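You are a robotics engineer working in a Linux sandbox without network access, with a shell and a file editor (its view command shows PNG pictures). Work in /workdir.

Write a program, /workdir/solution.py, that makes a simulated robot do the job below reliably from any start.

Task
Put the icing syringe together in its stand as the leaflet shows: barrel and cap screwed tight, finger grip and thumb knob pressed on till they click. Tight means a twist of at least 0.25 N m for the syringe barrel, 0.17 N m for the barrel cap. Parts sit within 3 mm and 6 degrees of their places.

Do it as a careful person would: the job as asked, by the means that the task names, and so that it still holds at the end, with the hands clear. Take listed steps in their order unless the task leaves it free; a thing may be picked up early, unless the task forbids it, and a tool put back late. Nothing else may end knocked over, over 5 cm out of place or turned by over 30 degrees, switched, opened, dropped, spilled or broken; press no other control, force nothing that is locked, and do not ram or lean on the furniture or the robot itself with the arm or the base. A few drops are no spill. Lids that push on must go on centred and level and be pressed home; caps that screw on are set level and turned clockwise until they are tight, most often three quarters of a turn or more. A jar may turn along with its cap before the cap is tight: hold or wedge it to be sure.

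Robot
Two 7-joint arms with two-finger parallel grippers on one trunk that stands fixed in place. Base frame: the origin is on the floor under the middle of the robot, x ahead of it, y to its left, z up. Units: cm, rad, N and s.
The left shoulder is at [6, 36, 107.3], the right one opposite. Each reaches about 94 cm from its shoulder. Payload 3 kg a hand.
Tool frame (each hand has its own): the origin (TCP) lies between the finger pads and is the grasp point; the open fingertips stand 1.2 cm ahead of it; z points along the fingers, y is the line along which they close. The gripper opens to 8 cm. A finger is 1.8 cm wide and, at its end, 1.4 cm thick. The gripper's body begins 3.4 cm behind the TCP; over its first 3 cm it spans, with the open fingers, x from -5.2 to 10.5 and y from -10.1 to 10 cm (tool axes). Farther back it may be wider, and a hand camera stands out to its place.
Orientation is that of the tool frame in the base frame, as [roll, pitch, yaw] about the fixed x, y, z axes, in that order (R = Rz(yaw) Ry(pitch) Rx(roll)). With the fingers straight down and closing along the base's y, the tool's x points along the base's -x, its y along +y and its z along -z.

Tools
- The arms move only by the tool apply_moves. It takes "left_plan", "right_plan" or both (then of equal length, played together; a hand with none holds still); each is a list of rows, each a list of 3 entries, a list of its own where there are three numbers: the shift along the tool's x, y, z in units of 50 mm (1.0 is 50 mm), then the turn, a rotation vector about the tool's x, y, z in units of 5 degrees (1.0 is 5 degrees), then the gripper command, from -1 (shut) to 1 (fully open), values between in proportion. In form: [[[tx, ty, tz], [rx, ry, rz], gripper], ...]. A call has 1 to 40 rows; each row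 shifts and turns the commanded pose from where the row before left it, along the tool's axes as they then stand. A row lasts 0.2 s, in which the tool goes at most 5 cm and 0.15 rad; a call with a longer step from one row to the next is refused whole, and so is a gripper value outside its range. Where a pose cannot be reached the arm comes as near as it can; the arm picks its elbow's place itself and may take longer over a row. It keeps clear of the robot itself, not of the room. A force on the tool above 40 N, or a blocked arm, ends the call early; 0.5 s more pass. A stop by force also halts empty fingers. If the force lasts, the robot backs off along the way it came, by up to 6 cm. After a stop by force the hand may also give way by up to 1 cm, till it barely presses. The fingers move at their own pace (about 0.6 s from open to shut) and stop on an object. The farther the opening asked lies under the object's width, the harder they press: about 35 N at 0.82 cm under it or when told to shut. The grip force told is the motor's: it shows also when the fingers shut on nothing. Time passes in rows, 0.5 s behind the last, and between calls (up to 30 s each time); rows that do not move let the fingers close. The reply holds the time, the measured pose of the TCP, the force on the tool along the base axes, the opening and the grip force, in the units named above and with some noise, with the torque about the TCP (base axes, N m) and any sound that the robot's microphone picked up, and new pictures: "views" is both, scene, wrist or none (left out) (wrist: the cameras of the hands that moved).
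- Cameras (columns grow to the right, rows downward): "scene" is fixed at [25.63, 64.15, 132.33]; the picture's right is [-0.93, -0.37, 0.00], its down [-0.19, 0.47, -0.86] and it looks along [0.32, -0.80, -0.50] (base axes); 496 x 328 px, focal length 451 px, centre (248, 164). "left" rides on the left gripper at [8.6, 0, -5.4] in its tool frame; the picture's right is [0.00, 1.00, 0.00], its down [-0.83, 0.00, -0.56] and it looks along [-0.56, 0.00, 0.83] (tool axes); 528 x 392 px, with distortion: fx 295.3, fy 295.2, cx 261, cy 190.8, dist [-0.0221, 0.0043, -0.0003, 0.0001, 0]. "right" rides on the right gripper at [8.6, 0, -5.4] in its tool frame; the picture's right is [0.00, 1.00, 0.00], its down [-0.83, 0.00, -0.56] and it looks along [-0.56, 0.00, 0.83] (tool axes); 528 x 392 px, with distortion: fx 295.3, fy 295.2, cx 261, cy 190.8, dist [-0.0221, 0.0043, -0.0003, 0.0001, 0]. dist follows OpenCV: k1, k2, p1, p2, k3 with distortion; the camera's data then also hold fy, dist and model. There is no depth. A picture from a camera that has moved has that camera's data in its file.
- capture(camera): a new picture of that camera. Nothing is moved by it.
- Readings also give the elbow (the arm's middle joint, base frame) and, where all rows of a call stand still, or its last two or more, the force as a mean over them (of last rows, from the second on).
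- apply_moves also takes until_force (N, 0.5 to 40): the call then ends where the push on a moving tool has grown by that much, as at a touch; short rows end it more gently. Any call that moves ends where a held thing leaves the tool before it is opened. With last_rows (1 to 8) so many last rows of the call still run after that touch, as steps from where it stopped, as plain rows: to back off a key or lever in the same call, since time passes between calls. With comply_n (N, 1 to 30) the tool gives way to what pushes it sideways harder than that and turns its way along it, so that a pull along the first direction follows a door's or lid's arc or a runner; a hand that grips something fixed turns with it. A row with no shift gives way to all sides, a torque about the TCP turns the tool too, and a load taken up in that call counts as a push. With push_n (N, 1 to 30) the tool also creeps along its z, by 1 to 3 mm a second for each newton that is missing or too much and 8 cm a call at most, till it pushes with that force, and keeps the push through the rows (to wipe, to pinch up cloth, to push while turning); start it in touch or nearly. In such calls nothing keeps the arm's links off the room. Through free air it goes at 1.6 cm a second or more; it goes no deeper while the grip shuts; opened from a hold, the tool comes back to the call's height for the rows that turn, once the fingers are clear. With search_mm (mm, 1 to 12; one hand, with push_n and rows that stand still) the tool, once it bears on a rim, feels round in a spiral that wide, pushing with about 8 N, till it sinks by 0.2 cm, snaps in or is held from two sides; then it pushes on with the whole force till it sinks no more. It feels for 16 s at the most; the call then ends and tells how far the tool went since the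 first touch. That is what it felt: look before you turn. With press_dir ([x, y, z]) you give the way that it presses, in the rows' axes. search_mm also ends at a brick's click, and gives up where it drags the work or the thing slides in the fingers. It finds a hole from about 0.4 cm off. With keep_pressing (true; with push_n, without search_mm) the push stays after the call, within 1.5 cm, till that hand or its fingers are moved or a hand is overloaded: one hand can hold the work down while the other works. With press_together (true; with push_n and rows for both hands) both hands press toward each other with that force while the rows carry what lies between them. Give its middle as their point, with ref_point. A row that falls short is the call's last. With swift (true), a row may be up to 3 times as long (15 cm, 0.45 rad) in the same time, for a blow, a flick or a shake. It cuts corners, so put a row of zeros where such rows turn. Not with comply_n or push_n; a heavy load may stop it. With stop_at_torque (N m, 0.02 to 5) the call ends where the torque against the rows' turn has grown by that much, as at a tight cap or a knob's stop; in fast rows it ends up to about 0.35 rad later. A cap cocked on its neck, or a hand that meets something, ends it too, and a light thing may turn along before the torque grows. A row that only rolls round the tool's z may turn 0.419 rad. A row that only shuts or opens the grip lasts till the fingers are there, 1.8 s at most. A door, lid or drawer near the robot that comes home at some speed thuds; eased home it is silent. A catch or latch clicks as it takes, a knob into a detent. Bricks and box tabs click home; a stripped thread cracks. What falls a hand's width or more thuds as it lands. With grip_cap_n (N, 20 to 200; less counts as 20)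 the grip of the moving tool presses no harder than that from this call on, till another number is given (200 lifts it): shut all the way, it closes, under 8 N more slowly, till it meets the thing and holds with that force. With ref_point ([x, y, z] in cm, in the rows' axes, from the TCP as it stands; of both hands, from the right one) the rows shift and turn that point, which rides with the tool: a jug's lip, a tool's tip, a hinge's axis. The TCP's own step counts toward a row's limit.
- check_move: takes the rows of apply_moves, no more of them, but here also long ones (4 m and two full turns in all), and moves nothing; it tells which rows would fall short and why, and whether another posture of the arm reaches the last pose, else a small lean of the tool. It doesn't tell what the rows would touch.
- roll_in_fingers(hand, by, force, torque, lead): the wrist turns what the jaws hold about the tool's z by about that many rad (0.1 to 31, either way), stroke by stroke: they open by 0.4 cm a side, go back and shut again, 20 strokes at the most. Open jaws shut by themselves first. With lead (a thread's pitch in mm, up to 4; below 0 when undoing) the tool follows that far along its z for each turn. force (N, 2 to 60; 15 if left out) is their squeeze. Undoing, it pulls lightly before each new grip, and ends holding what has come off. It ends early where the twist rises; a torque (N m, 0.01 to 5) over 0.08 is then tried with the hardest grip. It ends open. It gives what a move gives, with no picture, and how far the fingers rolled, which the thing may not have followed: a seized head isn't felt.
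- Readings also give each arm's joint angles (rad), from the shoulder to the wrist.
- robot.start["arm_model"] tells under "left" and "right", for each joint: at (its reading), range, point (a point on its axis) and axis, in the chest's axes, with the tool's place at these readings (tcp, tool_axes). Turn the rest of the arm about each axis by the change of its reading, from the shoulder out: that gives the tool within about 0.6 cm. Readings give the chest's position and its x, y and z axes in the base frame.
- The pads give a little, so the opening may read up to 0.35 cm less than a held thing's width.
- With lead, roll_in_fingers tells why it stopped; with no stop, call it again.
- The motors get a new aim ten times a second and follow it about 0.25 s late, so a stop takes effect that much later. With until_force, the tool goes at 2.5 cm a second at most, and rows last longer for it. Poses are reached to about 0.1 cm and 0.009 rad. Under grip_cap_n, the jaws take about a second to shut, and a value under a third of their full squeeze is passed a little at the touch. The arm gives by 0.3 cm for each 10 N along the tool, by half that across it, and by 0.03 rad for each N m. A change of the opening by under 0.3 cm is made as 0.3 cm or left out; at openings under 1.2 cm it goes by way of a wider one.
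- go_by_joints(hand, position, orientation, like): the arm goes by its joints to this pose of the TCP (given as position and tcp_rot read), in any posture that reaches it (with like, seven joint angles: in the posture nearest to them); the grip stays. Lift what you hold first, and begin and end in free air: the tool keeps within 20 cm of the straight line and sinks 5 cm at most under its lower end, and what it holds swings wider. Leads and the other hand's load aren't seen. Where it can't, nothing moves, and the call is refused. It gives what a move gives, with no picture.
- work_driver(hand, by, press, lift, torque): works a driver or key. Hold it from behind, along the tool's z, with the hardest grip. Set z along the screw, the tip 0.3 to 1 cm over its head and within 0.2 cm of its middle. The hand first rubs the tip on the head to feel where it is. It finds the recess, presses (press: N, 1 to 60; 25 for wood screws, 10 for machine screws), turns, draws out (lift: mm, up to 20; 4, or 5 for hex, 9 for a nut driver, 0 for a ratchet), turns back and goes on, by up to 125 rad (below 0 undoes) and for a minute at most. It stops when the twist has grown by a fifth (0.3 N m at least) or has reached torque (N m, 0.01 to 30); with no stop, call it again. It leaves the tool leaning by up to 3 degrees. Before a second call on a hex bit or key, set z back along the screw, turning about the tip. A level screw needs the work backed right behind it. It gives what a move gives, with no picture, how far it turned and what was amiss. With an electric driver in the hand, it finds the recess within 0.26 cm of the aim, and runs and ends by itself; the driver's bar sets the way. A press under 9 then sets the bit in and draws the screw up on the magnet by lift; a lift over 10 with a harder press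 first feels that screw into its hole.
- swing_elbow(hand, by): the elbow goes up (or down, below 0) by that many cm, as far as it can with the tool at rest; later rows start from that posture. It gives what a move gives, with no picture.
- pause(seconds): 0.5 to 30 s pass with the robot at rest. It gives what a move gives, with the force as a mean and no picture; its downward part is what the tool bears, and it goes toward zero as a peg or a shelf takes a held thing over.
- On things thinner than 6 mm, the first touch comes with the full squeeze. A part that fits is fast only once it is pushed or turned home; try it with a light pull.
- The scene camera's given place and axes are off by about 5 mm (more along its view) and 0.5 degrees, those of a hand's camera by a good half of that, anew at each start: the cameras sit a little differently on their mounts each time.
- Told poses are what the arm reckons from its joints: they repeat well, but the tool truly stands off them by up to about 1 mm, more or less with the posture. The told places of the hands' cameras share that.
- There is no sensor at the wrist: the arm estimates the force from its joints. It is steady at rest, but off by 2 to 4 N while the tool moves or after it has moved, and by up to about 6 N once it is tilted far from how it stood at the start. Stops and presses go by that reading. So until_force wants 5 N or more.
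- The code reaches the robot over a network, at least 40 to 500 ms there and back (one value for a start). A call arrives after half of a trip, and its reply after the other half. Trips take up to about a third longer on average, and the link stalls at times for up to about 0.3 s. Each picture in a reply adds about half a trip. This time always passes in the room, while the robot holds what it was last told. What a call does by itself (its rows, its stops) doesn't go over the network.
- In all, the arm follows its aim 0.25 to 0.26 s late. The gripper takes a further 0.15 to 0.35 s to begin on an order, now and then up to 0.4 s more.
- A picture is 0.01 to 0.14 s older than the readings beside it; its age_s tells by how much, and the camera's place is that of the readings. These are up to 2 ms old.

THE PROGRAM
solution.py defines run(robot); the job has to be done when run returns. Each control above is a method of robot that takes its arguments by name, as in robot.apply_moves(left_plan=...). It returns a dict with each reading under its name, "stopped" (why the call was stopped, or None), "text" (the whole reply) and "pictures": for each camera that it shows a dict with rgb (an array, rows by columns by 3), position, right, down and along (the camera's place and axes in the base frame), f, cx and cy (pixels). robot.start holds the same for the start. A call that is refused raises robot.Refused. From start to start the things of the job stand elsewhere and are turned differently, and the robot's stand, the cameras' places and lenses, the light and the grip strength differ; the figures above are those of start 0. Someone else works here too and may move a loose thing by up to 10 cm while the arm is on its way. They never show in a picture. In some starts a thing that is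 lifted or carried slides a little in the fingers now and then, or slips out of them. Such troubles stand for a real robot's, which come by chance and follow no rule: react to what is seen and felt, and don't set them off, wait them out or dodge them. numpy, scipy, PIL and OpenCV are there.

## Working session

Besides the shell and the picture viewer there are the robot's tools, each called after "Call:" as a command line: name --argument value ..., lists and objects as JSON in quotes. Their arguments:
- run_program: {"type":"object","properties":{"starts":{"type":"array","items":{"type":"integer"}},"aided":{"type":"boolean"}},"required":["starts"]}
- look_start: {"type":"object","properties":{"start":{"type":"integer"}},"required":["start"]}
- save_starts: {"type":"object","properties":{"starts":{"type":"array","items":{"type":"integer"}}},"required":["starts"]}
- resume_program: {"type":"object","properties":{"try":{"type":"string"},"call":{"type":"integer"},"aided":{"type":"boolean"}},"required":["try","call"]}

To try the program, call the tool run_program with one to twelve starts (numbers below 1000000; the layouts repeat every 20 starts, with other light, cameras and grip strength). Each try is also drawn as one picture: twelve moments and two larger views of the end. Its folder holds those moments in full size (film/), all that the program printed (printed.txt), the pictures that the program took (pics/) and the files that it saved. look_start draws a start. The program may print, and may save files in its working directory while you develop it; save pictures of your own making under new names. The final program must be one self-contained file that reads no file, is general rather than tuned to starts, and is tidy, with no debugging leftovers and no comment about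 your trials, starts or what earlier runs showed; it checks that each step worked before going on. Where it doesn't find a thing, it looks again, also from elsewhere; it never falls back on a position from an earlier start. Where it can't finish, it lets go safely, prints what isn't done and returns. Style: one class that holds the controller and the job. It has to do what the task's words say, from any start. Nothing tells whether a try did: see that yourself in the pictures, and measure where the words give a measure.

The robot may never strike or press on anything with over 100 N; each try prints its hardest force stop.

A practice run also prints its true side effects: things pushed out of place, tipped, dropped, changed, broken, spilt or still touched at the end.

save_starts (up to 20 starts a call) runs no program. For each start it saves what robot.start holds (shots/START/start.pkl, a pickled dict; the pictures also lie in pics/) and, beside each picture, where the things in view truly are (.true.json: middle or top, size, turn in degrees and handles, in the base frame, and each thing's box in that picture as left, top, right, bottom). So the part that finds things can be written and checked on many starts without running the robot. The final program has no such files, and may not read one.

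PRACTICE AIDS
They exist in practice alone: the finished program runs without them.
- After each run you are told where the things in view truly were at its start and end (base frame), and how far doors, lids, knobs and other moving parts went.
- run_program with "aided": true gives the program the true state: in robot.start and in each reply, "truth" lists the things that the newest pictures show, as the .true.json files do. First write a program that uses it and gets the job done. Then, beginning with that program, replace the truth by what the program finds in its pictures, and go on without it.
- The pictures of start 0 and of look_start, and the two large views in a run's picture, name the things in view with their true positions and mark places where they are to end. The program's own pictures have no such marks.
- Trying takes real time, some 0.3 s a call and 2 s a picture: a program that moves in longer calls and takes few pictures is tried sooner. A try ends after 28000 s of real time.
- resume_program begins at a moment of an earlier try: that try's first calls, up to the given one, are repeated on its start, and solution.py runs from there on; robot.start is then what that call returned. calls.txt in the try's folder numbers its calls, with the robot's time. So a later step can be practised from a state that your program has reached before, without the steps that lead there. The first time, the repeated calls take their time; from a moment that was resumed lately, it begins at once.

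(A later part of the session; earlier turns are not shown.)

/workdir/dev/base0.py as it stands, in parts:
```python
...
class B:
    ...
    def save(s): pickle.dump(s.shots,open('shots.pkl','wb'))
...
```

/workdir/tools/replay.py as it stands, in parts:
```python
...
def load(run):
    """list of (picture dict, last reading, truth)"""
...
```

```bash
cd /workdir && cat src/2_vision.py src/3_finding.py
```

```text
# ---------------------------------------------------------------- pictures

AREA = np.array([(26.0, -52.0), (92.0, 78.0)])
CELL = 0.5
CELLS = np.stack(np.meshgrid(*(np.arange(a, b, CELL) for a, b in AREA.T), indexing='ij'), -1).astype(np.float32)


def make_view(picture, camera, opening, tool, held=()):
    """A picture with its camera, and with the faces of the fingers and of the solids that they hold, which screen part of it.
    camera.mount is the measured offset of the camera from its told place."""
    told = frame(picture['position'], square([picture['right'], picture['down'], picture['along']]))
    smooth = cv2.GaussianBlur(picture['rgb'], (0, 0), 0.7)
    grain = 1.5 + 2.5 * np.median(abs(np.diff(smooth[::2, :, 1].astype(np.float32), axis=1)).clip(0.5))
    return Record(rgb=picture['rgb'], smooth=smooth, grain=grain, camera=camera, told=told, pose=told @ camera.mount, tool=tool,
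                  opening=opening, screen=apply(tool, faces([*hand_solids(opening)[:2], *held])), dist=picture['dist'],
                  focus=np.array([picture['f'], picture['fy']]), centre=np.array([picture['cx'], picture['cy']]))


def altered(record, **changes):
    return Record(**{**vars(record), **changes})


def from_tool(view):
    """The view as one of what the fingers hold, in the tool frame."""
    back = np.linalg.inv(view.tool)
    return altered(view, told=back @ view.told, pose=back @ view.pose, screen=faces(hand_solids(view.opening)[:2]))


def project(view, points):
    local = (points - view.pose[:3, 3]) @ view.pose[:3, :3]
    depth = np.maximum(local[..., 2], 1e-2)
    x, y = local[..., 0] / depth, local[..., 1] / depth
    r = np.minimum(x * x + y * y, 2)
    k1, k2, p1, p2, k3 = view.dist
    gain = 1 + r * (k1 + r * (k2 + r * k3))
    pixels = np.stack([x * gain + 2 * p1 * x * y + p2 * (r + 2 * x * x), y * gain + p1 * (r + 2 * y * y) + 2 * p2 * x * y], -1)
    return np.clip(pixels * view.focus + view.centre, -5000, 5000)


def sample(image, pixels, method=cv2.INTER_LINEAR):
    """Image values at a table of pixels; zero outside the image."""
    return cv2.remap(image, pixels.astype(np.float32), None, method)


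def chroma(view):
    """Logarithms of red over green, of green over blue, and of the brightness."""
    red, green, blue = np.moveaxis(np.log(cv2.GaussianBlur(view.rgb.astype(np.float32), (0, 0), 0.9) + 4), -1, 0)
    return np.dstack([red - green, green - blue, np.maximum(red, green)])


def wood_chroma(views):
    """The table's colour as one camera shows it: the middle of the orange pixels."""
    pixels = np.concatenate([chroma(v)[:260:3, 120:400:3].reshape(-1, 3) for v in views])
    orange = pixels[(pixels[:, 1] > 0.6 * pixels[:, 0]) & (pixels[:, 2] > np.percentile(pixels[:, 2], 30))]
    return np.median(orange[orange[:, 1] > 0.7 * np.percentile(orange[:, 1], 80)], 0)


def colour_map(view, colour):
    """How far each pixel has a colour, from 0 to 1, judged against the table's wood."""
    redder, yellower, brighter = np.moveaxis(chroma(view) - view.camera.wood, -1, 0)
    red, blue, lit = ramp(redder, 0.12, 0.28), ramp(-redder, 0.42, 0.55), ramp(brighter, -1.6, -1.1)
    other = ramp(-yellower, 0.09, 0.22)
    return {'red': red * ramp(redder - yellower, 0.3, 0.55), 'blue': blue, 'pale': other * (1 - red) * (1 - blue) * lit,
            'wood': (1 - other) * (1 - ramp(redder - yellower, 0.3, 0.55)) * lit}[colour].astype(np.float32)


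def open_pixels(view, things):
    """1 where neither the hand nor one of these things is in the way."""
    mask = np.ones(view.rgb.shape[:2], np.uint8)
    for quads in [view.screen] + [apply(t.pose, t.shape.faces) for t in things]:
        ahead = ((quads - view.pose[:3, 3]) @ view.pose[:3, 2] > 1).all(1)
        for corners in project(view, quads[ahead]).round().astype(np.int32):
            cv2.fillConvexPoly(mask, corners, 0)
    return cv2.erode(mask, np.ones((5, 5))).astype(np.float32)


def colour_layers(views, colour, things):
    """A function of the height over the table: for each cell, how far the views show the colour there, and how many see it."""
    masks = [open_pixels(v, things) for v in views]
    images, layers = [np.dstack([colour_map(v, colour) * m, m]) for v, m in zip(views, masks)], {}

    def layer(height):
        if height not in layers:
            points = np.dstack([CELLS, np.full(CELLS.shape[:2], TABLE + height, np.float32)])
            total = sum(sample(image, project(v, points)) for v, image in zip(views, images))
            layers[height] = total[..., 0] / np.maximum(total[..., 1], 0.5), total[..., 1]
        return layers[height]
    return layer


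def colour_match(layer, points, ground):
    """For each cell: how well a thing made of these points, standing there, fills its colour and leaves its surround free."""
    cells = np.round(points[:, :2] / CELL).astype(int)
    reach = abs(cells).max() + 4
    footprint = np.zeros((2 * reach + 1,) * 2, np.uint8)
    footprint[tuple((cells + reach).T)] = 1
    surround = (cv2.dilate(footprint, np.ones((3, 3)), iterations=3) - cv2.dilate(footprint, np.ones((3, 3)))).astype(np.float32)
    step = CELL * np.ceil(np.ptp(points[:, 2]) / 5)
    heights, filled, seen = np.round(points[:, 2] / step) * step, 0, 0
    for height in np.unique(heights):
        kernel = np.zeros_like(surround)
        np.add.at(kernel, tuple((cells[heights == height] + reach).T), 1 / len(points))
        share, count = layer(height)
        filled = filled + cv2.filter2D(share, -1, kernel, borderType=cv2.BORDER_CONSTANT)
        seen = seen + cv2.filter2D(np.minimum(count, 1), -1, kernel, borderType=cv2.BORDER_CONSTANT)
    return filled / np.maximum(seen, 0.7) - 0.85 * cv2.filter2D(layer(ground)[0], -1, surround / surround.sum())


def hidden(points, eye, quads):
    """Which points lie behind one of these faces."""
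    corners = (quads - eye).astype(np.float32)
    normals = unit(np.cross(corners[:, 2] - corners[:, 0], corners[:, 3] - corners[:, 1]))
    depth = (normals * corners[:, 0]).sum(1)
    corners, normals, depth = corners[depth < 0], normals[depth < 0], depth[depth < 0]
    rays = (points - eye).astype(np.float32).T
    sides = np.cross(corners, np.roll(corners, -1, 1)).reshape(-1, 3)
    within = (sides @ rays <= 0).reshape(len(corners), 4, -1).all(1)
    return (within & (normals @ rays < depth[:, None] - 0.06)).any(0)


def in_sight(points, view, others):
    """Which points lie in the picture, and behind neither the hand nor one of the other things."""
    eye, pixels, blocking = view.pose[:3, 3], project(view, points), [view.screen]
    inside = ((pixels > 6) & (pixels < np.array(view.rgb.shape[1::-1]) - 7)).all(1)
    if inside.any():
        for other in others:
            middle = apply(other.pose, other.shape.middle) - eye
            if np.linalg.norm(np.cross(unit(points[inside] - eye), middle), axis=1).min() < other.shape.radius:
                blocking.append(apply(other.pose, other.shape.faces))
        inside[inside] = ~hidden(points[inside], eye, np.concatenate(blocking))
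    return inside


def outline(thing, view, others):
    """The edge points of a thing that a view should show, and what share of its edges that is."""
    eye, model = view.pose[:3, 3], thing.shape
    front = np.einsum('ikj,ij->ik', model.normals, apply(np.linalg.inv(thing.pose), eye) - model.at) > 0
    index = np.flatnonzero((front[:, 0] != front[:, 1]) | (model.sharp & front[:, 0]))
    index = index[~hidden(apply(thing.pose, model.at[index]), eye, apply(thing.pose, model.faces))]
    shown = in_sight(apply(thing.pose, model.at[index]), view, [other for other in others if other is not thing])
    return index[shown], shown.sum() / max(len(index), 1)


def edge_offsets(thing, view, index, spread):
    """For edge points of the model: how far the picture's edge lies off (px), how sure that is, the length that each
    point stands for, and how the offset changes as the point shifts."""
    points = apply(thing.pose, thing.shape.at[index])
    pixels = project(view, points)
    slope = np.stack([project(view, points + 0.01 * axis) - pixels for axis in (X, Y, Z)], -1) / 0.01
    tangent = np.einsum('nij,nj->ni', slope, thing.shape.along[index] @ thing.pose[:3, :3].T)
    length, tangent = np.minimum(np.linalg.norm(tangent, axis=1) / 4, 1), unit(tangent)
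    normal, steps = tangent[:, ::-1] * (1, -1), np.arange(-np.ceil(2 * spread + 1.5), 2 * spread + 1.6, 0.5)
    line = pixels[:, None] + normal[:, None] * steps[:, None]
    profile = sum(sample(view.smooth, line + side * tangent[:, None], cv2.INTER_CUBIC).astype(np.float32)
                  for side in (-1.5, -0.5, 0.5, 1.5)) / 4
    change = profile[:, 2:] - profile[:, :-2]
    strength = np.sqrt((change ** 2).sum(-1) + 4 * ((change - change.mean(-1, keepdims=True)) ** 2).sum(-1))
    before, here, after = strength[:, :-2], strength[:, 1:-1], strength[:, 2:]
    offsets = steps[2:-2] + 0.25 * np.clip((after - before) / np.maximum(2 * here - before - after, 1e-3), -1, 1)
    weights = (here >= before) * (here > after) * here ** 2 / (here ** 2 + (3 * view.grain) ** 2)
    weights = weights * np.exp(-offsets ** 2 / (2 * spread ** 2))
    total = weights.sum(1)
    return ((weights * offsets).sum(1) / np.maximum(total, 1e-9), weights.max(1), length,
            np.einsum('ni,nij->nj', normal, slope))


def fit(things, views, others=(), spreads=(4, 3, 2, 1.5, 1, 0.8), cameras=()):
    """Moves the things, and the mounts of these cameras, till the models' edges lie on those in the pictures.

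    thing.slack tells how far each shift (cm) and turn (degrees) may be off. Afterwards thing.match is
    the share of its edges that the pictures bear out, and thing.shown the share that they show at best."""
    slack = np.concatenate([t.slack for t in things] + [(0.3, 0.3, 0.3, 0.4, 0.4, 0.4)] * len(cameras)).reshape(-1, 6)
    prior = 1 / (slack * ((1,) * 3 + (np.pi / 180,) * 3)).ravel() ** 2
    moved, outlines = np.zeros(len(prior)), {}
    for round_, spread in enumerate((*spreads, None)):
        if round_ in (0, 3):
            outlines = {(i, j): outline(t, v, (*things, *others)) for (i, t), (j, v) in product(enumerate(things), enumerate(views))}
        normal, pull, borne = np.diag(prior), -prior * moved, np.zeros((len(things), 2))
        for (i, j), (index, _) in outlines.items():
            if len(index) < 4:
                continue
            thing, view = things[i], views[j]
            offset, sure, length, slope = edge_offsets(thing, view, index, spread or 1.0)
            borne[i] += sure @ length, length.sum()
            points, rows = apply(thing.pose, thing.shape.at[index]), np.zeros((len(index), len(slack), 6))
            rows[:, i] = np.c_[slope, np.cross(points - apply(thing.pose, thing.shape.middle), slope)]
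            for k, camera in enumerate(cameras, len(things)):
                if camera is view.camera:
                    rows[:, k] = -np.c_[slope @ view.pose[:3, :3], np.cross(points - view.pose[:3, 3], slope) @ view.pose[:3, :3]]
            rows, weight = rows.reshape(len(index), -1), length * sure / (sure + 0.2) / (spread or 1.0) ** 2
            normal, pull = normal + rows.T @ (rows * weight[:, None]), pull + rows.T @ (weight * offset)
        if spread is None:
            break
        step = np.linalg.solve(normal, pull)
        moved, step = moved + step, step.reshape(-1, 6)
        for thing, change in zip(things, step):
            middle = apply(thing.pose, thing.shape.middle)
            thing.pose = frame(middle + change[:3], exp(change[3:])) @ frame(-middle) @ thing.pose
        for camera, change in zip(cameras, step[len(things):]):
            camera.mount = camera.mount @ frame(change[:3], exp(change[3:]))
        for view in views:
            view.pose = view.told @ view.camera.mount
    for i, thing in enumerate(things):
        thing.match = borne[i, 0] / max(borne[i, 1], 10)
        thing.shown = max(outlines[i, j][1] for j in range(len(views)))


# ---------------------------------------------------------------- finding things

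SCALE_LINES = 2.5 + 1.1 * np.arange(6)
SHAPES = {name: shape(solids, 1.2 if name == 'leaflet' else 0.45) for name, solids in SOLIDS.items()}
# For each thing: its colour, the turn after which it looks the same, and the tilts at which it can rest.
LOOKS = {
    'stand': ('pale', 60, (0,)), 'ring': ('red', 60, (0, 180, 90)), 'cap': ('red', 0, (0, 180, 142, 90)),
    'knob': ('red', 0, (0, 180, 90)), 'seal': ('blue', 0, (0,)), 'barrel': ('pale', 0, (90, 0)),
    'plunger': ('pale', 0, (0, 95)), 'grip': ('pale', 180, (0, 82)), 'nozzle': ('pale', 0, (0, 64, 110, 180)),
}
# In the fingers the clear barrel is near enough for its scale lines to show.
HELD_SHAPES = {**SHAPES, 'barrel': shape(SOLIDS['barrel'] + [
    lathe([(1.8, z - 0.04), (1.91, z - 0.04), (1.91, z + 0.04), (1.8, z + 0.04)]) for z in SCALE_LINES])}
RESTING = (1, 1, 0.05, 0.05, 0.05, 20)
TUMBLED = (1, 1, 0.3, 6, 6, 20)
HOLDER_PEG, PEG_HEIGHT = 3.6, 4.1


def make_thing(name, pose, slack=RESTING, model=None):
    return Record(name=name, shape=model or SHAPES[name], pose=pose, slack=slack, match=1, shown=0)


def middle_of(thing):
    return apply(thing.pose, thing.shape.middle)


def difference(thing, pose):
    """How far a thing's middle has shifted from where it is in this pose, and by how many degrees it has turned."""
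    swing = np.linalg.norm(log(pose[:3, :3].T @ thing.pose[:3, :3]))
    return middle_of(thing) - apply(pose, thing.shape.middle), np.degrees(swing)


def peaks(score, count, apart):
    """Cells of the highest scores, at least apart (cm) from each other."""
    score = score.copy()
    for _ in range(count):
        cell = np.unravel_index(score.argmax(), score.shape)
        yield cell
        score[np.linalg.norm(CELLS - CELLS[cell], axis=-1) < apart] = -9


def best_of(scores):
    scores = np.array(scores)
    return scores.max(0), scores.argmax(0)


def best_guess(guesses, views, known):
    """Fits the likelier guesses to the views and returns the best; its score runs from 0 to 1."""
    for count, spreads in ((24, (4, 2.5)), (4, (3, 2, 1.5, 1, 0.8))):
        guesses = sorted(guesses, key=lambda guess: -guess.weight * guess.match)[:count]
        for guess in guesses:
            fit([guess], views, known, spreads)
            guess.score = guess.match * guess.weight * ramp(guess.shown, 0.1, 0.5)
    return max(guesses, key=lambda guess: guess.score, default=None)


def search_table(name, views, known, table, grounds, model):
    """The likeliest place of a thing on the table, apart from the known things."""
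    colour, period, rests = LOOKS[name]
    layer, guesses = colour_layers(views, colour, known), []
    for ground, tilt in product(grounds, rests):
        upright = tilt % 180 == 0
        for yaws in [range(0, period or 1, 15)] if upright else np.arange(0, 360, 15).reshape(4, -1):
            poses = []
            for yaw in yaws:
                axes = turn(Z, yaw) @ turn(X, tilt) @ turn(Z, 30 * (period == 60))
                poses.append(frame((*(-axes @ model.middle)[:2], ground - (model.skin @ axes[2]).min()), axes))
            fill, which = best_of([colour_match(layer, apply(pose, model.skin[::3]), ground) for pose in poses])
            fill[~table] = 0
            for cell, spin in product(peaks(fill, 5 if upright else 2, 3), (0, 20, 40) if period == 60 and upright else (0,)):
                if fill[cell] > max(0.2, 0.5 * fill.max()):
                    pose = frame((*CELLS[cell], TABLE)) @ poses[which[cell]] @ frame(axes=turn(Z, spin))
                    guess = make_thing(name, pose, RESTING if tilt % 90 == 0 else TUMBLED, model)
                    guess.weight = np.sqrt(fill[cell]) * (1 if tilt == rests[0] else 0.9)
                    guesses.append(guess)
    return best_guess(guesses, views, known)


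def search_stand(name, views, known, seat, reach):
    """The likeliest pose of a part that is on the stand: in its seat, or caught up to reach above it, maybe askew."""
    colour, period, _ = LOOKS[name]
    images, model, guesses = [colour_map(view, colour) for view in views], SHAPES[name], []
    leans = [np.eye(3)] + [turn(turn(Z, yaw)[0], tilt) for tilt in (12, 28) for yaw in range(0, 360, 60)]
    for lift, lean, spin in product(np.arange(0, reach, 0.5), leans, range(0, period or 1, 20)):
        pose = seat @ frame(model.middle + lift * Z, lean @ turn(Z, spin)) @ frame(-model.middle)
        guesses.append(make_thing(name, pose, TUMBLED))
    for guess in guesses:
        points = apply(guess.pose, model.skin[::len(model.skin) // 60])
        shares = np.concatenate([sample(image, project(view, points)[None])[0][in_sight(points, view, known)]
                                 for view, image in zip(views, images)])
        guess.weight = 0.9 * np.sqrt(shares.sum() / max(len(shares), 8))
        fit([guess], views, known, ())
    return best_guess(guesses, views, known)


def wood_cells(views, height=0):
    """For each cell: whether one of the views shows bare wood through it at this height, and whether any shows it at all."""
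    layers = [colour_layers([view], 'wood', ())(height) for view in views]
    return np.max([share for share, _ in layers], 0), np.max([count for _, count in layers], 0) > 0.9


def table_top(wood):
    """The cells of the table: the hull of the largest stretch of wood."""
    _, labels, sizes, _ = cv2.connectedComponentsWithStats(cv2.erode((wood > 0.7).astype(np.uint8), np.ones((3, 3))))
    stretch = (labels == 1 + sizes[1:, cv2.CC_STAT_AREA].argmax()).astype(np.uint8)
    return cv2.fillConvexPoly(stretch, cv2.convexHull(cv2.findNonZero(stretch)), 1) > 0


def find_leaflets(views, wood, seen):
    """The leaflets that stand in a row at the back of the table: no wood under them, wood in front and at their ends."""
    offsets = np.stack(np.meshgrid(*[np.arange(-52, 53) * CELL] * 2, indexing='ij'), -1)
    yaws, scores = np.arange(-114, -65, 2), []
    for yaw in yaws:
        along, back = np.moveaxis(offsets @ turn(Z, yaw)[:2, :2], -1, 0)
        inside = ((abs(along) < 20.8) & (back > -7) & (back < 5)).astype(np.float32)
        border = (abs(along) < 24) & (back > -9.25) & ((back < -5.25) | (abs(along) > 18) & (back < 0))
        scores.append(cv2.filter2D(((2 * wood - 1) * seen).astype(np.float32), -1, border * (1 - 2 * inside), borderType=0) / border.sum()
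                      - cv2.filter2D(wood, -1, inside, borderType=0) / border.sum())
    score, which = best_of(scores)
    score[abs(CELLS[..., 0] - CELLS[next(peaks(score, 1, 0))][0]) > 8] = 0
    leaflets = [make_thing('leaflet', frame((*CELLS[cell], TABLE), turn(Z, yaws[which[cell]])), (0.5, 0.5, 0.02, 0.1, 0.1, 2))
                for cell in peaks(score, 2, 42) if score[cell] > 0.1]
    if leaflets:
        outlines = [altered(v, smooth=np.dstack([200 * colour_map(v, 'wood')] * 3).astype(np.uint8), grain=15) for v in views]
        fit(leaflets, outlines, spreads=(8, 6, 4, 3, 2, 1.5, 1))
    return leaflets


def find_holder(seal, views, known):
    """The wooden block on whose peg the seal lies."""
    best = None
    for yaw in range(0, 360, 10):
        holder = make_thing('holder', frame((*seal.pose[:2, 3], TABLE), turn(Z, yaw)) @ frame((HOLDER_PEG, 0, 0)), (0.3, 0.3, 0.04, 0.3, 0.3, 5))
        fit([holder], views, known, (3, 1.5))
        if best is None or holder.match > best.match:
            best = holder
    return best


def barrel_upside(barrel, views, known):
    """Above 0 where the barrel's model has its top at the right end: the red scale lies nearer to the top."""
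    heights, vote = np.arange(1.4, 8.61, 0.05), 0
    lines = np.cos(2 * np.pi * (heights - SCALE_LINES[0]) / 1.1) * (abs(heights - SCALE_LINES.mean()) < 3.3)
    for view in views:
        eye, (redness, clear) = apply(np.linalg.inv(barrel.pose), view.pose[:3, 3]), (chroma(view)[..., 0], open_pixels(view, known))
        around = np.radians(heading(eye) + np.arange(-40, 41, 5))[:, None]
        pixels = project(view, apply(barrel.pose, np.stack(np.broadcast_arrays(1.9 * np.cos(around), 1.9 * np.sin(around), heights), -1)))
        if sample(clear, pixels).mean() > 0.95:
            profile = sample(redness, pixels).mean(0)
            vote += (profile - cv2.blur(profile[None], (22, 1))[0]) @ (lines - lines[::-1])
    return vote
```

```bash
cd /workdir && cat dev/wrap.py tools/lg.sh tools/rp.py tools/worlds.py tools/ed.py tools/build.sh; cat /tmp/r2.sh; ls runs | tail -20
```

```text
# ======== development only: logging ========
import time as _time, pickle as _pickle, traceback as _tb, sys as _sys
_log=open('log.txt','w'); _depth=[0]; _rec=open('replies.pkl','wb')
_NAME={'stand':'syringe stand','ring':'nozzle ring','nozzle':'star nozzle','seal':'silicone seal','barrel':'syringe barrel','plunger':'syringe plunger','cap':'barrel cap','grip':'finger grip','knob':'thumb knob','holder':'nozzle holder'}
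def _p(*a): print(' '*_depth[0]+' '.join(str(x) for x in a),file=_log,flush=True)
def _r(v,n=2): return np.round(np.array(v,float),n).tolist()
class _Robot:
    def __init__(s,r): s.r=r; s.start=r.start; s.Refused=r.Refused; s.truth={}; s.n=0; s.pics=0; s.t=0; s.keep(r.start)
    def keep(s,rep):
        for t in rep.get('truth') or []: s.truth[t['name']]=t
        s.t=rep.get('time',s.t)
        _pickle.dump({k:({c:{a:b for a,b in p.items() if a!='rgb'} for c,p in v.items()} if k=='pictures' else v) for k,v in rep.items()},_rec); _rec.flush()
    def __getattr__(s,name):
        def call(**k):
            s.n+=1
            try: rep=getattr(s.r,name)(**k)
            except s.Refused as e: _p('REFUSED',name,e); _pickle.dump(str(e),_rec); raise
            s.keep(rep)
            if name=='capture': s.pics+=1; _p('#%d picture %d'%(s.n,s.pics))
            elif name=='check_move':
                if 'fall short' in rep['text']: _p('#%d check'%s.n,rep['text'][rep['text'].find('('):][:120].replace('\n',' '))
            elif name=='apply_moves':
                h='left' if 'left_plan' in k else 'right'; o={a:b for a,b in k.items() if 'plan' not in a and a!='press_dir'}
                heard=[l for l in rep['text'].split('\n') if l.startswith('heard') or 'search' in l.lower()]
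                if o or rep['stopped'] or heard: _p('#%d t%.0f'%(s.n,rep['time']),o,rep[h+'_position'],'F',rep[h+'_wrist_force'],'op',rep[h+'_opening'],rep[h+'_gripper_force'],(rep['stopped'] or '').replace('the force on the tool changed by as much as was asked; the commanded pose now li','touch~').split('~')[0][:120],heard or '')
            return rep
        return call
def _desc(job,t):
    o='%s at %s tilt %.1f yaw %.1f m %.2f sh %.2f'%(t.name,_r(middle_of(t)),angle(t.pose[:3,2],Z),heading(t.pose[:3,0]),t.match,t.shown)
    tr=job.robot.truth.get(_NAME.get(t.name))
    if tr: o+=' | true %s t%d y%d'%(tr['centre'],tr['tilt'],tr['yaw'])
    return o
def _wrap(name):
    f=getattr(SyringeJob,name)
    def g(job,*a,**k):
        args=[x for x in a if isinstance(x,(str,int,float))]; t0=_time.process_time()
        loud=name in('survey','mount','pick','insert','set_down','screw_barrel','screw_cap','find','draw_back','press_with_tips','confirm','reach_over')
        if loud: _p('>',name,*args,'t%.0f cpu%.0f #%d'%(job.robot.t,t0,job.robot.n),job.hand); _depth[0]+=1
        old=job.load.hold if job.load else None
        try: out=f(job,*a,**k)
        except Exception as e:
            if not getattr(e,'told',0):
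                e.told=1; _p('!!',name,repr(e))
                if not isinstance(e,RuntimeError): _p(_tb.format_exc())
            raise
        finally:
            if loud: _depth[0]-=1
        dt='(%.1fs)'%(_time.process_time()-t0)
        if name in('track','search'): _p(name,out,_desc(job,job.things[a[0]]) if a[0] in job.things else a[0],dt)
        elif name=='plan_grasp': _p('plan',out.hand,'kind',out.kind,'slant %.0f'%out.slant,'op %.1f'%out.opening,'cost %.1f'%out.cost,'rest',out.rest,dt)
        elif name=='check_hold':
            d=job.load.hold@np.linalg.inv(old); m=SHAPES[job.load.name].middle
            _p('hold change',_r(apply(job.load.hold,m)-apply(old,m)),_r(np.degrees(log(d[:3,:3])),1),'m0 %.2f max %.2f'%(_last[-20],max(_last[-20:])),_desc(job,make_thing(job.load.name,job.tool()@job.load.hold)))
        elif name=='is_home':
            if a[0].name in job.carried and 'stand' in job.things: _p('is_home',out,_r(difference(a[0],job.seat_pose(a[0].name,0))[0]),_desc(job,a[0]))
        elif name in('twist','rod_tip','height_over_seat'): _p(name,_r(out),job.turned if name=='twist' else '')
        elif name=='survey':
            for h,c in job.cameras.items(): _p(h,_r(c.mount[:3,3]),_r(np.degrees(log(c.mount[:3,:3]))))
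        elif name=='assemble':
            tr=job.robot.truth.get(_NAME[a[0]]); _p('mounted',a[0],tr and (tr['centre'],tr['tilt'],tr['foot_top_z']))
        return out
    setattr(SyringeJob,name,g)
_last=[]; _fit=fit
def fit(things,*a,**k):
    _fit(things,*a,**k); _last.append(things[0].match)
for _n in [n for n in vars(SyringeJob) if n[0]!='_' and callable(getattr(SyringeJob,n))]: _wrap(_n)
_run=run
def run(robot):
    r=_Robot(robot)
    try: _run(r)
    except Exception as e: print('CRASH',repr(e)); _p('CRASH',_tb.format_exc())
    _p('END t%.0f cpu%.0f pics %d'%(r.t,_time.process_time(),r.pics))
# sh tools/lg.sh run from-pattern [lines]
grep -v -e picture -e height_over /workdir/runs/$1/log.txt | sed -n "/$2/,\$p" | head -${3:-60} | sed -e "s/stopped in row [0-9]* ([a-z]* hand): //" -e "s/'until_force'/uf/" -e "s/ sh [01]\.[0-9]*//" | cut -c1-190
import pickle,numpy as np,sys
f=open('/workdir/runs/%s/replies.pkl'%sys.argv[1],'rb'); R=[]
while True:
    try: R.append(pickle.load(f))
    except EOFError: break
h=sys.argv[2]
for i in range(int(sys.argv[3]),int(sys.argv[4])+1):
    r=R[i]
    if isinstance(r,dict) and 'left_position' in r:
        print(i,r['time'],r[h+'_position'],np.round(r[h+'_tcp_rot'],2).tolist(),'q',np.round(r[h+'_joint angles'],2).tolist(),'F',r[h+'_wrist_force'],'M',r[h+'_wrist_torque'],r[h+'_opening'],[l[:250] for l in r['text'].split('\n') if not l.startswith(('left_','right_','time','chest')) and l.strip()][:3] if len(sys.argv)>5 else '')
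import sys,time,pickle,glob; sys.path[:0]=['/workdir/tools']
exec(''.join(open(f).read() for f in sorted(glob.glob('/workdir/src/[1-9]_*.py'))))
from data import *
def views_of(S,cams):
    out=[]
    for s in S:
        h=s['cam']; rd=s['rd']; out.append(make_view(s['pic'],cams[h],rd[h+'_opening'],frame(rd[h+'_position'],Rotation.from_euler('xyz',rd[h+'_tcp_rot']).as_matrix())))
    return out
def world(s,fresh=False):
    st=pickle.load(open('/workdir/shots/%d/start.pkl'%s,'rb')); job=SyringeJob(Record(start=st)); f='/tmp/world%d.pkl'%s
    job.now=dict(st)
    for h,a in job.arms.items():
        q=np.array([st[h+'_joint angles']]); g=pointing_down((36,44*a.side,108),-40*a.side); s0,s1=stance(a,job.tool(h)),stance(a,g)
        for u in np.linspace(0,1,12): q,e,_=follow(a,q,pose_of(s0+u*(s1-s0))[None],4)
        job.now[h+'_joint angles']=q[0].tolist(); job.now[h+'_position']=g[:3,3].tolist(); job.now[h+'_tcp_rot']=Rotation.from_matrix(g[:3,:3]).as_euler('xyz').tolist()
    import os
    if os.path.exists(f) and not fresh:
        th,lf,job.table,job.backdrop=pickle.load(open(f,'rb')); job.things={n:make_thing(n,p) for n,p in th.items()}; job.leaflets=[make_thing('leaflet',p) for p in lf]; return job
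    S=shots(s); A=views_of(S,job.cameras); job.cameras['right'].wood=wood_chroma(A[2:5]); job.cameras['left'].wood=wood_chroma(A[8:11]); V=A[2:5]+A[8:11]
    job.map_room(V)
    for n in('stand','ring','cap','knob'): job.search(n,V,0.2)
    fit(list(job.things.values()),A[2:],job.leaflets,(5,4,3,2,1.5,1,.8),list(job.cameras.values()))
    job.things={'stand':job.things['stand']}
    for n in ('ring', 'cap', 'knob', 'barrel', 'plunger', 'grip', 'nozzle', 'seal'): job.search(n,V)
    if s==0: job.things['plunger']=make_thing('plunger',frame((*alltruth(S)['syringe plunger']['centre'][:2],74)))
    job.map_room(V)
    pickle.dump(({n:t.pose for n,t in job.things.items()},[t.pose for t in job.leaflets],job.table,job.backdrop),open(f,'wb')); return job
if __name__=='__main__':
  for s in map(int,sys.argv[1:]):
    job=world(s); o=''; t0=time.time()
    for n in PARTS:
        try:
            g=job.plan_grasp(n); o+='%s %s%d/%d%s %.1f%s  '%(n[:4],g.hand[0],g.kind,g.slant,'' if abs(g.opening-g.width-1.2)<.01 else 'T',g.cost,'' if g.rest is None else ' R%d'%g.rest)
        except (RuntimeError,KeyError) as e: o+=n+' FAIL %r  '%e
        job.things.pop(n,None); job.note_seated(n,0)
    print(s,'%.0fs'%(time.time()-t0),o,flush=True)
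G,V,F,A,J,W=['/workdir/'+x for x in('src/1_geometry.py','src/2_vision.py','src/3_finding.py','src/4_arm.py','src/5_job.py','dev/wrap.py')]
def sub(f,a,b,n=1):
    s=open(f).read(); assert s.count(a)>=1,(f,a); assert n==0 or s.count(a)==1,('many',f,a); open(f,'w').write(s.replace(a,b))
def between(f,a,b,new):
    s=open(f).read(); i=s.index(a); j=s.index(b,i+1); open(f,'w').write(s[:i]+new+s[j:])
# sh tools/build.sh [dev]
cd /workdir; cat src/[1-9]_*.py > solution.py; if [ "$1" = dev ]; then cat dev/wrap.py $2 >> solution.py; fi; python -c "import ast;ast.parse(open('solution.py').read())"; wc -l solution.py
export OMP_NUM_THREADS=1 OPENBLAS_NUM_THREADS=1; python $1 0 1 2 3 4 5 6 7 8 9 > /tmp/a.txt 2>&1 & python $1 10 11 12 13 14 15 16 17 18 19 > /tmp/b.txt 2>&1; wait; cat /tmp/a.txt /tmp/b.txt
011_start18
011_start19
012_start12
013_start32
013_start52
014_start32
015_start32
016_start32
017_start32
018_start32
019_start32
020_start0
020_start5
021_start0
021_start5
021_start6
022_start0
022_start10
022_start5
022_start6
```

```bash
cd /workdir && python -c "
import pickle,numpy as np
st=pickle.load(open('shots/0/start.pkl','rb'))
for h in ('left','right'):
    m=st['arm_model'][h]
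    for k,v in m.items(): print(h,k,np.round(np.array(v),2).tolist())
print(st['chest position'])
"; ls runs/022_start5/film; grep -n -e blocked -e '!!' runs/022_start5/log.txt runs/022_start10/log.txt runs/022_start0/log.txt runs/022_start6/log.txt| cut -c1-250
```

```text
left at [0.56, -0.3, 0.14, 2.32, 0.05, 1.11, 0.68]
left range [[-2.86, 2.86], [-1.73, 1.73], [-2.86, 2.86], [0.1, 3.04], [-2.86, 2.86], [-0.58, 3.12], [-3.65, 2.08]]
left point [[6.0, 36.0, 0.0], [6.0, 36.0, 0.0], [-1.78, 40.9, 30.23], [4.23, 35.77, 32.61], [33.72, 11.68, 22.98], [33.72, 11.68, 22.98], [40.58, 6.18, 12.28]]
left axis [[0.0, 0.0, -1.0], [0.53, 0.85, 0.0], [0.25, -0.16, -0.96], [0.64, 0.77, 0.04], [-0.7, 0.56, 0.44], [0.62, 0.78, -0.0], [0.0, 0.0, 1.0]]
00_0s.png
01_22s.png
02_86s.png
03_110s.png
04_140s.png
05_201s.png
06_255s.png
07_350s.png
08_435s.png
09_541s.png
10_743s.png
11_803s.png
runs/022_start5/log.txt:215:  #318 t488 {} [70.84, -17.74, 80.33] F [1.7, -0.4, 0.3] op 3.18 0.0 stopped in row 2 (right hand): the arm was blocked (forearm on something outside); the commanded pose is now the measure 
runs/022_start5/log.txt:216:  !! move RuntimeError('the arm did not get where it was sent')
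runs/022_start5/log.txt:224:  #328 t503 {} [70.76, -17.69, 80.34] F [1.0, 0.5, 1.8] op 3.18 0.1 stopped in row 2 (right hand): the arm was blocked (forearm on something outside); the commanded pose is now the measure 
runs/022_start5/log.txt:225:  !! move RuntimeError('the arm did not get where it was sent')
runs/022_start5/log.txt:233:  #338 t517 {} [70.7, -17.78, 80.3] F [0.2, -0.9, 1.3] op 3.18 0.0 stopped in row 2 (right hand): the arm was blocked (forearm on something outside); the commanded pose is now the measure 
runs/022_start5/log.txt:234:  !! move RuntimeError('the arm did not get where it was sent')
runs/022_start10/log.txt:165: !! twist RuntimeError('the turn was stopped')
runs/022_start0/log.txt:84:  !! close_on RuntimeError('the fingers did not close on the part')
runs/022_start0/log.txt:94:  !! close_on RuntimeError('the fingers did not close on the part')
runs/022_start0/log.txt:104:  !! send RuntimeError('the seal slipped out of the fingers')
runs/022_start0/log.txt:133: !! confirm RuntimeError('the seal is not in its place')
runs/022_start0/log.txt:138:  !! plan_grasp RuntimeError('there is no way to grasp the seal')
runs/022_start0/log.txt:143:  !! plan_grasp RuntimeError('there is no way to grasp the seal')
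runs/022_start0/log.txt:148:  !! plan_grasp RuntimeError('there is no way to grasp the seal')
runs/022_start0/log.txt:153:  !! plan_grasp RuntimeError('there is no way to grasp the seal')
runs/022_start0/log.txt:154:!! attempt RuntimeError(RuntimeError('there is no way to grasp the seal'))
runs/022_start6/log.txt:63:  !! send RuntimeError('the nozzle slipped out of the fingers')
runs/022_start6/log.txt:112:  !! send RuntimeError('the seal slipped out of the fingers')
runs/022_start6/log.txt:218:  !! send RuntimeError('the plunger slipped out of the fingers')
runs/022_start6/log.txt:236:  !! find RuntimeError('the plunger is not to be seen')
runs/022_start6/log.txt:238: !! move RuntimeError('the arm did not get where it was sent')
runs/022_start6/log.txt:240: !! move RuntimeError('the arm did not get where it was sent')
runs/022_start6/log.txt:242: !! move RuntimeError('the arm did not get where it was sent')
runs/022_start6/log.txt:244: !! move RuntimeError('the arm did not get where it was sent')
runs/022_start6/log.txt:246: !! move RuntimeError('the arm did not get where it was sent')
runs/022_start6/log.txt:248: !! move RuntimeError('the arm did not get where it was sent')
runs/022_start6/log.txt:249:!! attempt RuntimeError(RuntimeError('the arm did not get where it was sent'))Traceback (most recent call last):
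    return bound(*args, **kwds)
numpy._core._exceptions._UFuncOutputCastingError: Cannot cast ufunc 'multiply' output from dtype('float64') to dtype('bool') with casting rule 'same_kind'

During handling of the above exception, another exception occurred:

Traceback (most recent call last):
  File "<string>", line 6, in <module>
    for k,v in m.items(): print(h,k,np.round(np.array(v),2).tolist())
                                    ~~~~~~~~^^^^^^^^^^^^^^^
numpy._core._exceptions._UFuncOutputCastingError: Cannot cast ufunc 'multiply' output from dtype('float64') to dtype('bool') with casting rule 'same_kind'
```

View /workdir/start0/pics/000_scene.png

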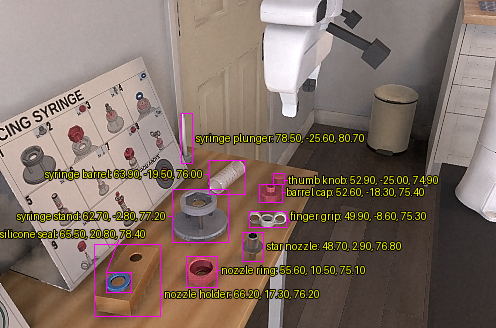

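```bash
cd /workdir && python -c "
from PIL import Image
import glob
fs=['runs/022_start5/film/00_0s.png','runs/022_start5/film/09_541s.png','runs/022_start10/film/'+sorted(__import__('os').listdir('runs/022_start10/film'))[5],'runs/022_start6/film/'+sorted(__import__('os').listdir('runs/022_start6/film'))[7]]
ims=[Image.open(f).convert('RGB') for f in fs]; print([i.size for i in ims])
w,h=ims[0].size
o=Image.new('RGB',(2*w,2*h))
for k,i in enumerate(ims): o.paste(i,((k%2)*w,(k//2)*h))
o.save('view/a.png')
"; python -c "
import pickle,numpy as np
st=pickle.load(open('/workdir/shots/0/start.pkl','rb'))
for h in ('right',):
    m=st['arm_model'][h]
    for k,v in m.items(): print(h,k,v)
"; sed -n 40,135p runs/022_start6/log.txt | grep -v picture | cut -c1-200
```

```text
[(640, 400), (640, 400), (640, 400), (640, 400)]
right at [0.07051, -0.31119, 0.08186, 2.44049, 0.0274, 1.01194, 0.13142]
right range [[-2.86234, 2.86234], [-1.72788, 1.72788], [-2.86234, 2.86234], [0.10472, 3.03687], [-2.86234, 2.86234], [-0.57596, 3.12414], [-3.64774, 2.07694]]
right point [[6.0, -36.0, 0.0], [6.0, -36.0, 0.0], [-3.65, -36.68, 30.08], [4.11, -35.46, 32.6], [40.68, -30.33, 19.22], [40.68, -30.33, 19.22], [49.4, -29.18, 8.51]]
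right axis [[0.0, 0.0, 1.0], [-0.0704, 0.9975, 0.0], [-0.3055, -0.0216, 0.952], [-0.1477, 0.9887, -0.025], [0.8402, 0.1121, -0.5306], [-0.1333, 0.9911, -0.0018], [-0.0001, -0.0018, -1.0]]
right slides [False, False, False, False, False, False, False]
right tcp [49.4, -29.2, -1.49]
right tool_axes [[-1.0, -0.0024, 0.0001], [-0.0024, 1.0, -0.0018], [-0.0001, -0.0018, -1.0]]
  hold change [0.0, 0.0, 0.0] [0.0, 0.0, 0.0] m0 0.48 max 0.48 ring at [52.36, -4.0, 84.14] tilt 0.2 yaw 92.5 m 1.00 sh 0.00 | true [52.4, -4.0, 84.2] t0 y-147
  track True stand at [52.38, -4.07, 77.25] tilt 0.1 yaw 92.7 m 0.55 sh 0.74 | true [52.4, -4.1, 77.2] t0 y-87 (0.1s)
  #68 t102 {'until_force': 8} [52.4, -4.09, 81.94] F [2.2, 0.7, -0.4] op 4.94 26.7 stopped in row 6 (left hand): touch 
  height_over_seat -0.05 
  height_over_seat -0.05 
> confirm ring t105 cpu29 #70 left
 track True stand at [52.39, -4.09, 77.8] tilt 0.2 yaw 92.6 m 0.58 sh 1.00 | true [52.4, -4.1, 77.2] t0 y-87 (0.1s)
 is_home True [0.04, -0.01, -0.06] ring at [52.44, -4.1, 80.59] tilt 0.1 yaw 92.4 m 0.62 sh 0.91 | true [52.4, -4.1, 80.7] t0 y-148
 is_home True [0.04, -0.01, -0.06] ring at [52.44, -4.1, 80.59] tilt 0.1 yaw 92.4 m 0.62 sh 0.91 | true [52.4, -4.1, 80.7] t0 y-148
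mounted ring ([52.4, -4.1, 80.7], 0, [79.6, 81.7])
> mount nozzle t111 cpu32 #76 left
 > pick nozzle t111 cpu32 #76 left
  plan right kind 0 slant 0 op 3.3 cost 1.1 rest None (0.4s)
  track True nozzle at [44.03, 26.53, 76.78] tilt 0.0 yaw -3.8 m 0.75 sh 1.00 | true [44.0, 26.4, 76.8] t0 y112 (0.0s)
  #87 t130 {'until_force': 7} [43.98, 26.58, 79.96] F [-0.7, 0.3, 2.6] op 3.26 0.0  
  #88 t132 {'grip_cap_n': 25} [43.98, 26.58, 79.97] F [-0.8, 0.4, 2.6] op 1.99 21.7  
 > insert nozzle t133 cpu33 #89 right
  #91 t135 {} [44.95, 23.25, 90.21] F [-0.8, 1.2, 0.6] op 0.0 24.4 stopped in row 5 (right hand): the held thing left the tool; the commanded pose is now the measured one 
  !! send RuntimeError('the nozzle slipped out of the fingers')
> draw_back t135 cpu33 #91 right
> mount nozzle t138 cpu33 #93 right
 > find nozzle t138 cpu33 #93 right
  search True nozzle at [47.87, 25.45, 75.61] tilt 62.4 yaw 80.8 m 0.73 sh 1.00 | true [47.9, 25.4, 75.7] t63 y-136 (3.1s)
 is_home False [-4.53, 29.55, -4.22] nozzle at [47.87, 25.45, 75.61] tilt 62.4 yaw 80.8 m 0.73 sh 1.00 | true [47.9, 25.4, 75.7] t63 y-136
 > pick nozzle t148 cpu36 #102 right
  plan left kind 0 slant 30 op 3.3 cost 3.3 rest None (0.2s)
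  track True nozzle at [47.81, 25.34, 75.51] tilt 64.7 yaw 81.5 m 0.53 sh 1.00 | true [47.9, 25.4, 75.7] t63 y-136 (0.1s)
  plan left kind 0 slant 45 op 3.3 cost 3.3 rest None (0.2s)
  track True nozzle at [47.86, 25.37, 75.4] tilt 64.5 yaw 81.0 m 0.55 sh 1.00 | true [47.9, 25.4, 75.7] t63 y-136 (0.1s)
  #118 t178 {'until_force': 7} [50.21, 24.95, 77.14] F [1.6, 1.6, 1.8] op 3.24 0.1  
  #119 t180 {'grip_cap_n': 25} [50.2, 24.96, 77.13] F [1.7, 1.8, 1.4] op 1.99 21.6  
 > insert nozzle t182 cpu37 #120 left
  hold change [0.3, 0.04, -0.22] [-0.3, 0.8, 0.3] m0 0.42 max 0.45 nozzle at [52.15, -4.08, 87.0] tilt 0.8 yaw 107.7 m 1.00 sh 0.00 | true [52.1, -4.1, 87.1] t5 y-143
  track True stand at [52.38, -4.08, 77.83] tilt 0.3 yaw 92.4 m 0.56 sh 0.47 | true [52.4, -4.1, 77.2] t0 y-87 (0.1s)
  #128 t195 {'until_force': 6} [52.19, -4.2, 83.21] F [1.3, 1.0, 0.8] op 1.99 21.5 stopped in row 10 (left hand): touch 
  height_over_seat 0.44 
  height_over_seat 0.44 
> confirm nozzle t197 cpu38 #130 left
 track True stand at [52.37, -4.08, 78.29] tilt 0.2 yaw 93.0 m 0.59 sh 1.00 | true [52.4, -4.1, 77.2] t0 y-87 (0.1s)
 is_home True [0.02, -0.05, 0.0] nozzle at [52.41, -4.13, 79.83] tilt 1.8 yaw 110.1 m 0.47 sh 0.78 | true [52.4, -4.2, 79.8] t0 y-143
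 is_home True [0.02, -0.05, 0.0] nozzle at [52.41, -4.13, 79.83] tilt 1.8 yaw 110.1 m 0.47 sh 0.78 | true [52.4, -4.2, 79.8] t0 y-143
mounted nozzle ([52.4, -4.2, 79.8], 0, [77.0, 82.7])
> mount seal t203 cpu39 #136 left
 > pick seal t203 cpu39 #136 left
  plan left kind 0 slant 0 op 5.2 cost 3.0 rest None (0.2s)
  track True seal at [54.45, 17.14, 78.44] tilt 0.0 yaw -0.6 m 0.70 sh 1.00 | true [54.5, 17.1, 78.4] t0 y-90 (0.0s)
  #145 t216 {'until_force': 7} [54.42, 17.15, 79.55] F [0.5, 0.8, 0.8] op 5.18 0.1  
  #146 t217 {'grip_cap_n': 20} [54.42, 17.14, 79.56] F [0.5, 0.8, 0.7] op 3.62 43.9  
 > insert seal t219 cpu40 #147 left
  hold change [0.0, 0.0, 0.0] [0.0, 0.0, -0.0] m0 0.56 max 0.56 seal at [52.4, -4.09, 85.52] tilt 0.2 yaw 2.6 m 1.00 sh 0.00 | true [52.5, -4.1, 85.5] t0 y-87
  track True stand at [52.4, -4.09, 78.3] tilt 0.2 yaw 92.5 m 0.55 sh 0.94 | true [52.4, -4.1, 77.2] t0 y-87 (0.1s)
  #155 t228 {} [52.4, -4.06, 84.66] F [-0.2, 2.9, 0.8] op 3.38 0.0 stopped in row 2 (left hand): the held thing left the tool; the commanded pose is now the measured one 
  !! send RuntimeError('the seal slipped out of the fingers')
> draw_back t228 cpu40 #155 left
> mount seal t230 cpu40 #156 left
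 > find seal t230 cpu40 #156 left
  search True seal at [52.38, -4.13, 82.46] tilt 2.7 yaw 91.1 m 0.73 sh 1.00 | true [52.4, -4.1, 82.6] t1 y-88 (1.5s)
 is_home False [-0.03, -0.04, 1.86] seal at [52.38, -4.13, 82.46] tilt 2.7 yaw 91.1 m 0.73 sh 1.00 | true [52.4, -4.1, 82.6] t1 y-88
 > pick seal t246 cpu42 #165 left
  plan left kind 0 slant 0 op 5.2 cost 3.5 rest None (0.2s)
  track True seal at [52.44, -4.11, 82.62] tilt 1.8 yaw 91.1 m 0.67 sh 0.96 | true [52.4, -4.1, 82.6] t1 y-88 (0.1s)
  #173 t260 {'until_force': 7} [52.37, -4.2, 83.71] F [1.5, 0.7, 1.4] op 5.11 0.0  
  #174 t262 {'grip_cap_n': 20} [52.37, -4.2, 83.73] F [1.5, 0.7, 1.5] op 3.86 17.0  
 > insert seal t263 cpu43 #175 left
  hold change [0.0, 0.0, 0.0] [0.0, 0.0, 0.0] m0 0.47 max 0.47 seal at [52.43, -4.13, 85.49] tilt 0.3 yaw 63.0 m 1.00 sh 0.00 | true [52.4, -4.1, 85.5] t2 y-116
  search False stand at [52.4, -4.09, 78.32] tilt 0.2 yaw 92.3 m 0.45 sh 0.93 | true [52.4, -4.1, 77.2] t0 y-87 (0.8s)
  track True stand at [52.4, -4.09, 78.32] tilt 0.2 yaw 92.3 m 0.45 sh 0.93 | true [52.4, -4.1, 77.2] t0 y-87 (0.9s)
  #183 t273 {'until_force': 24} [52.32, -4.14, 82.92] F [1.8, 1.2, 2.3] op 3.86 17.3 stopped in row 9 (left hand): touch 
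  height_over_seat 1.2 
```

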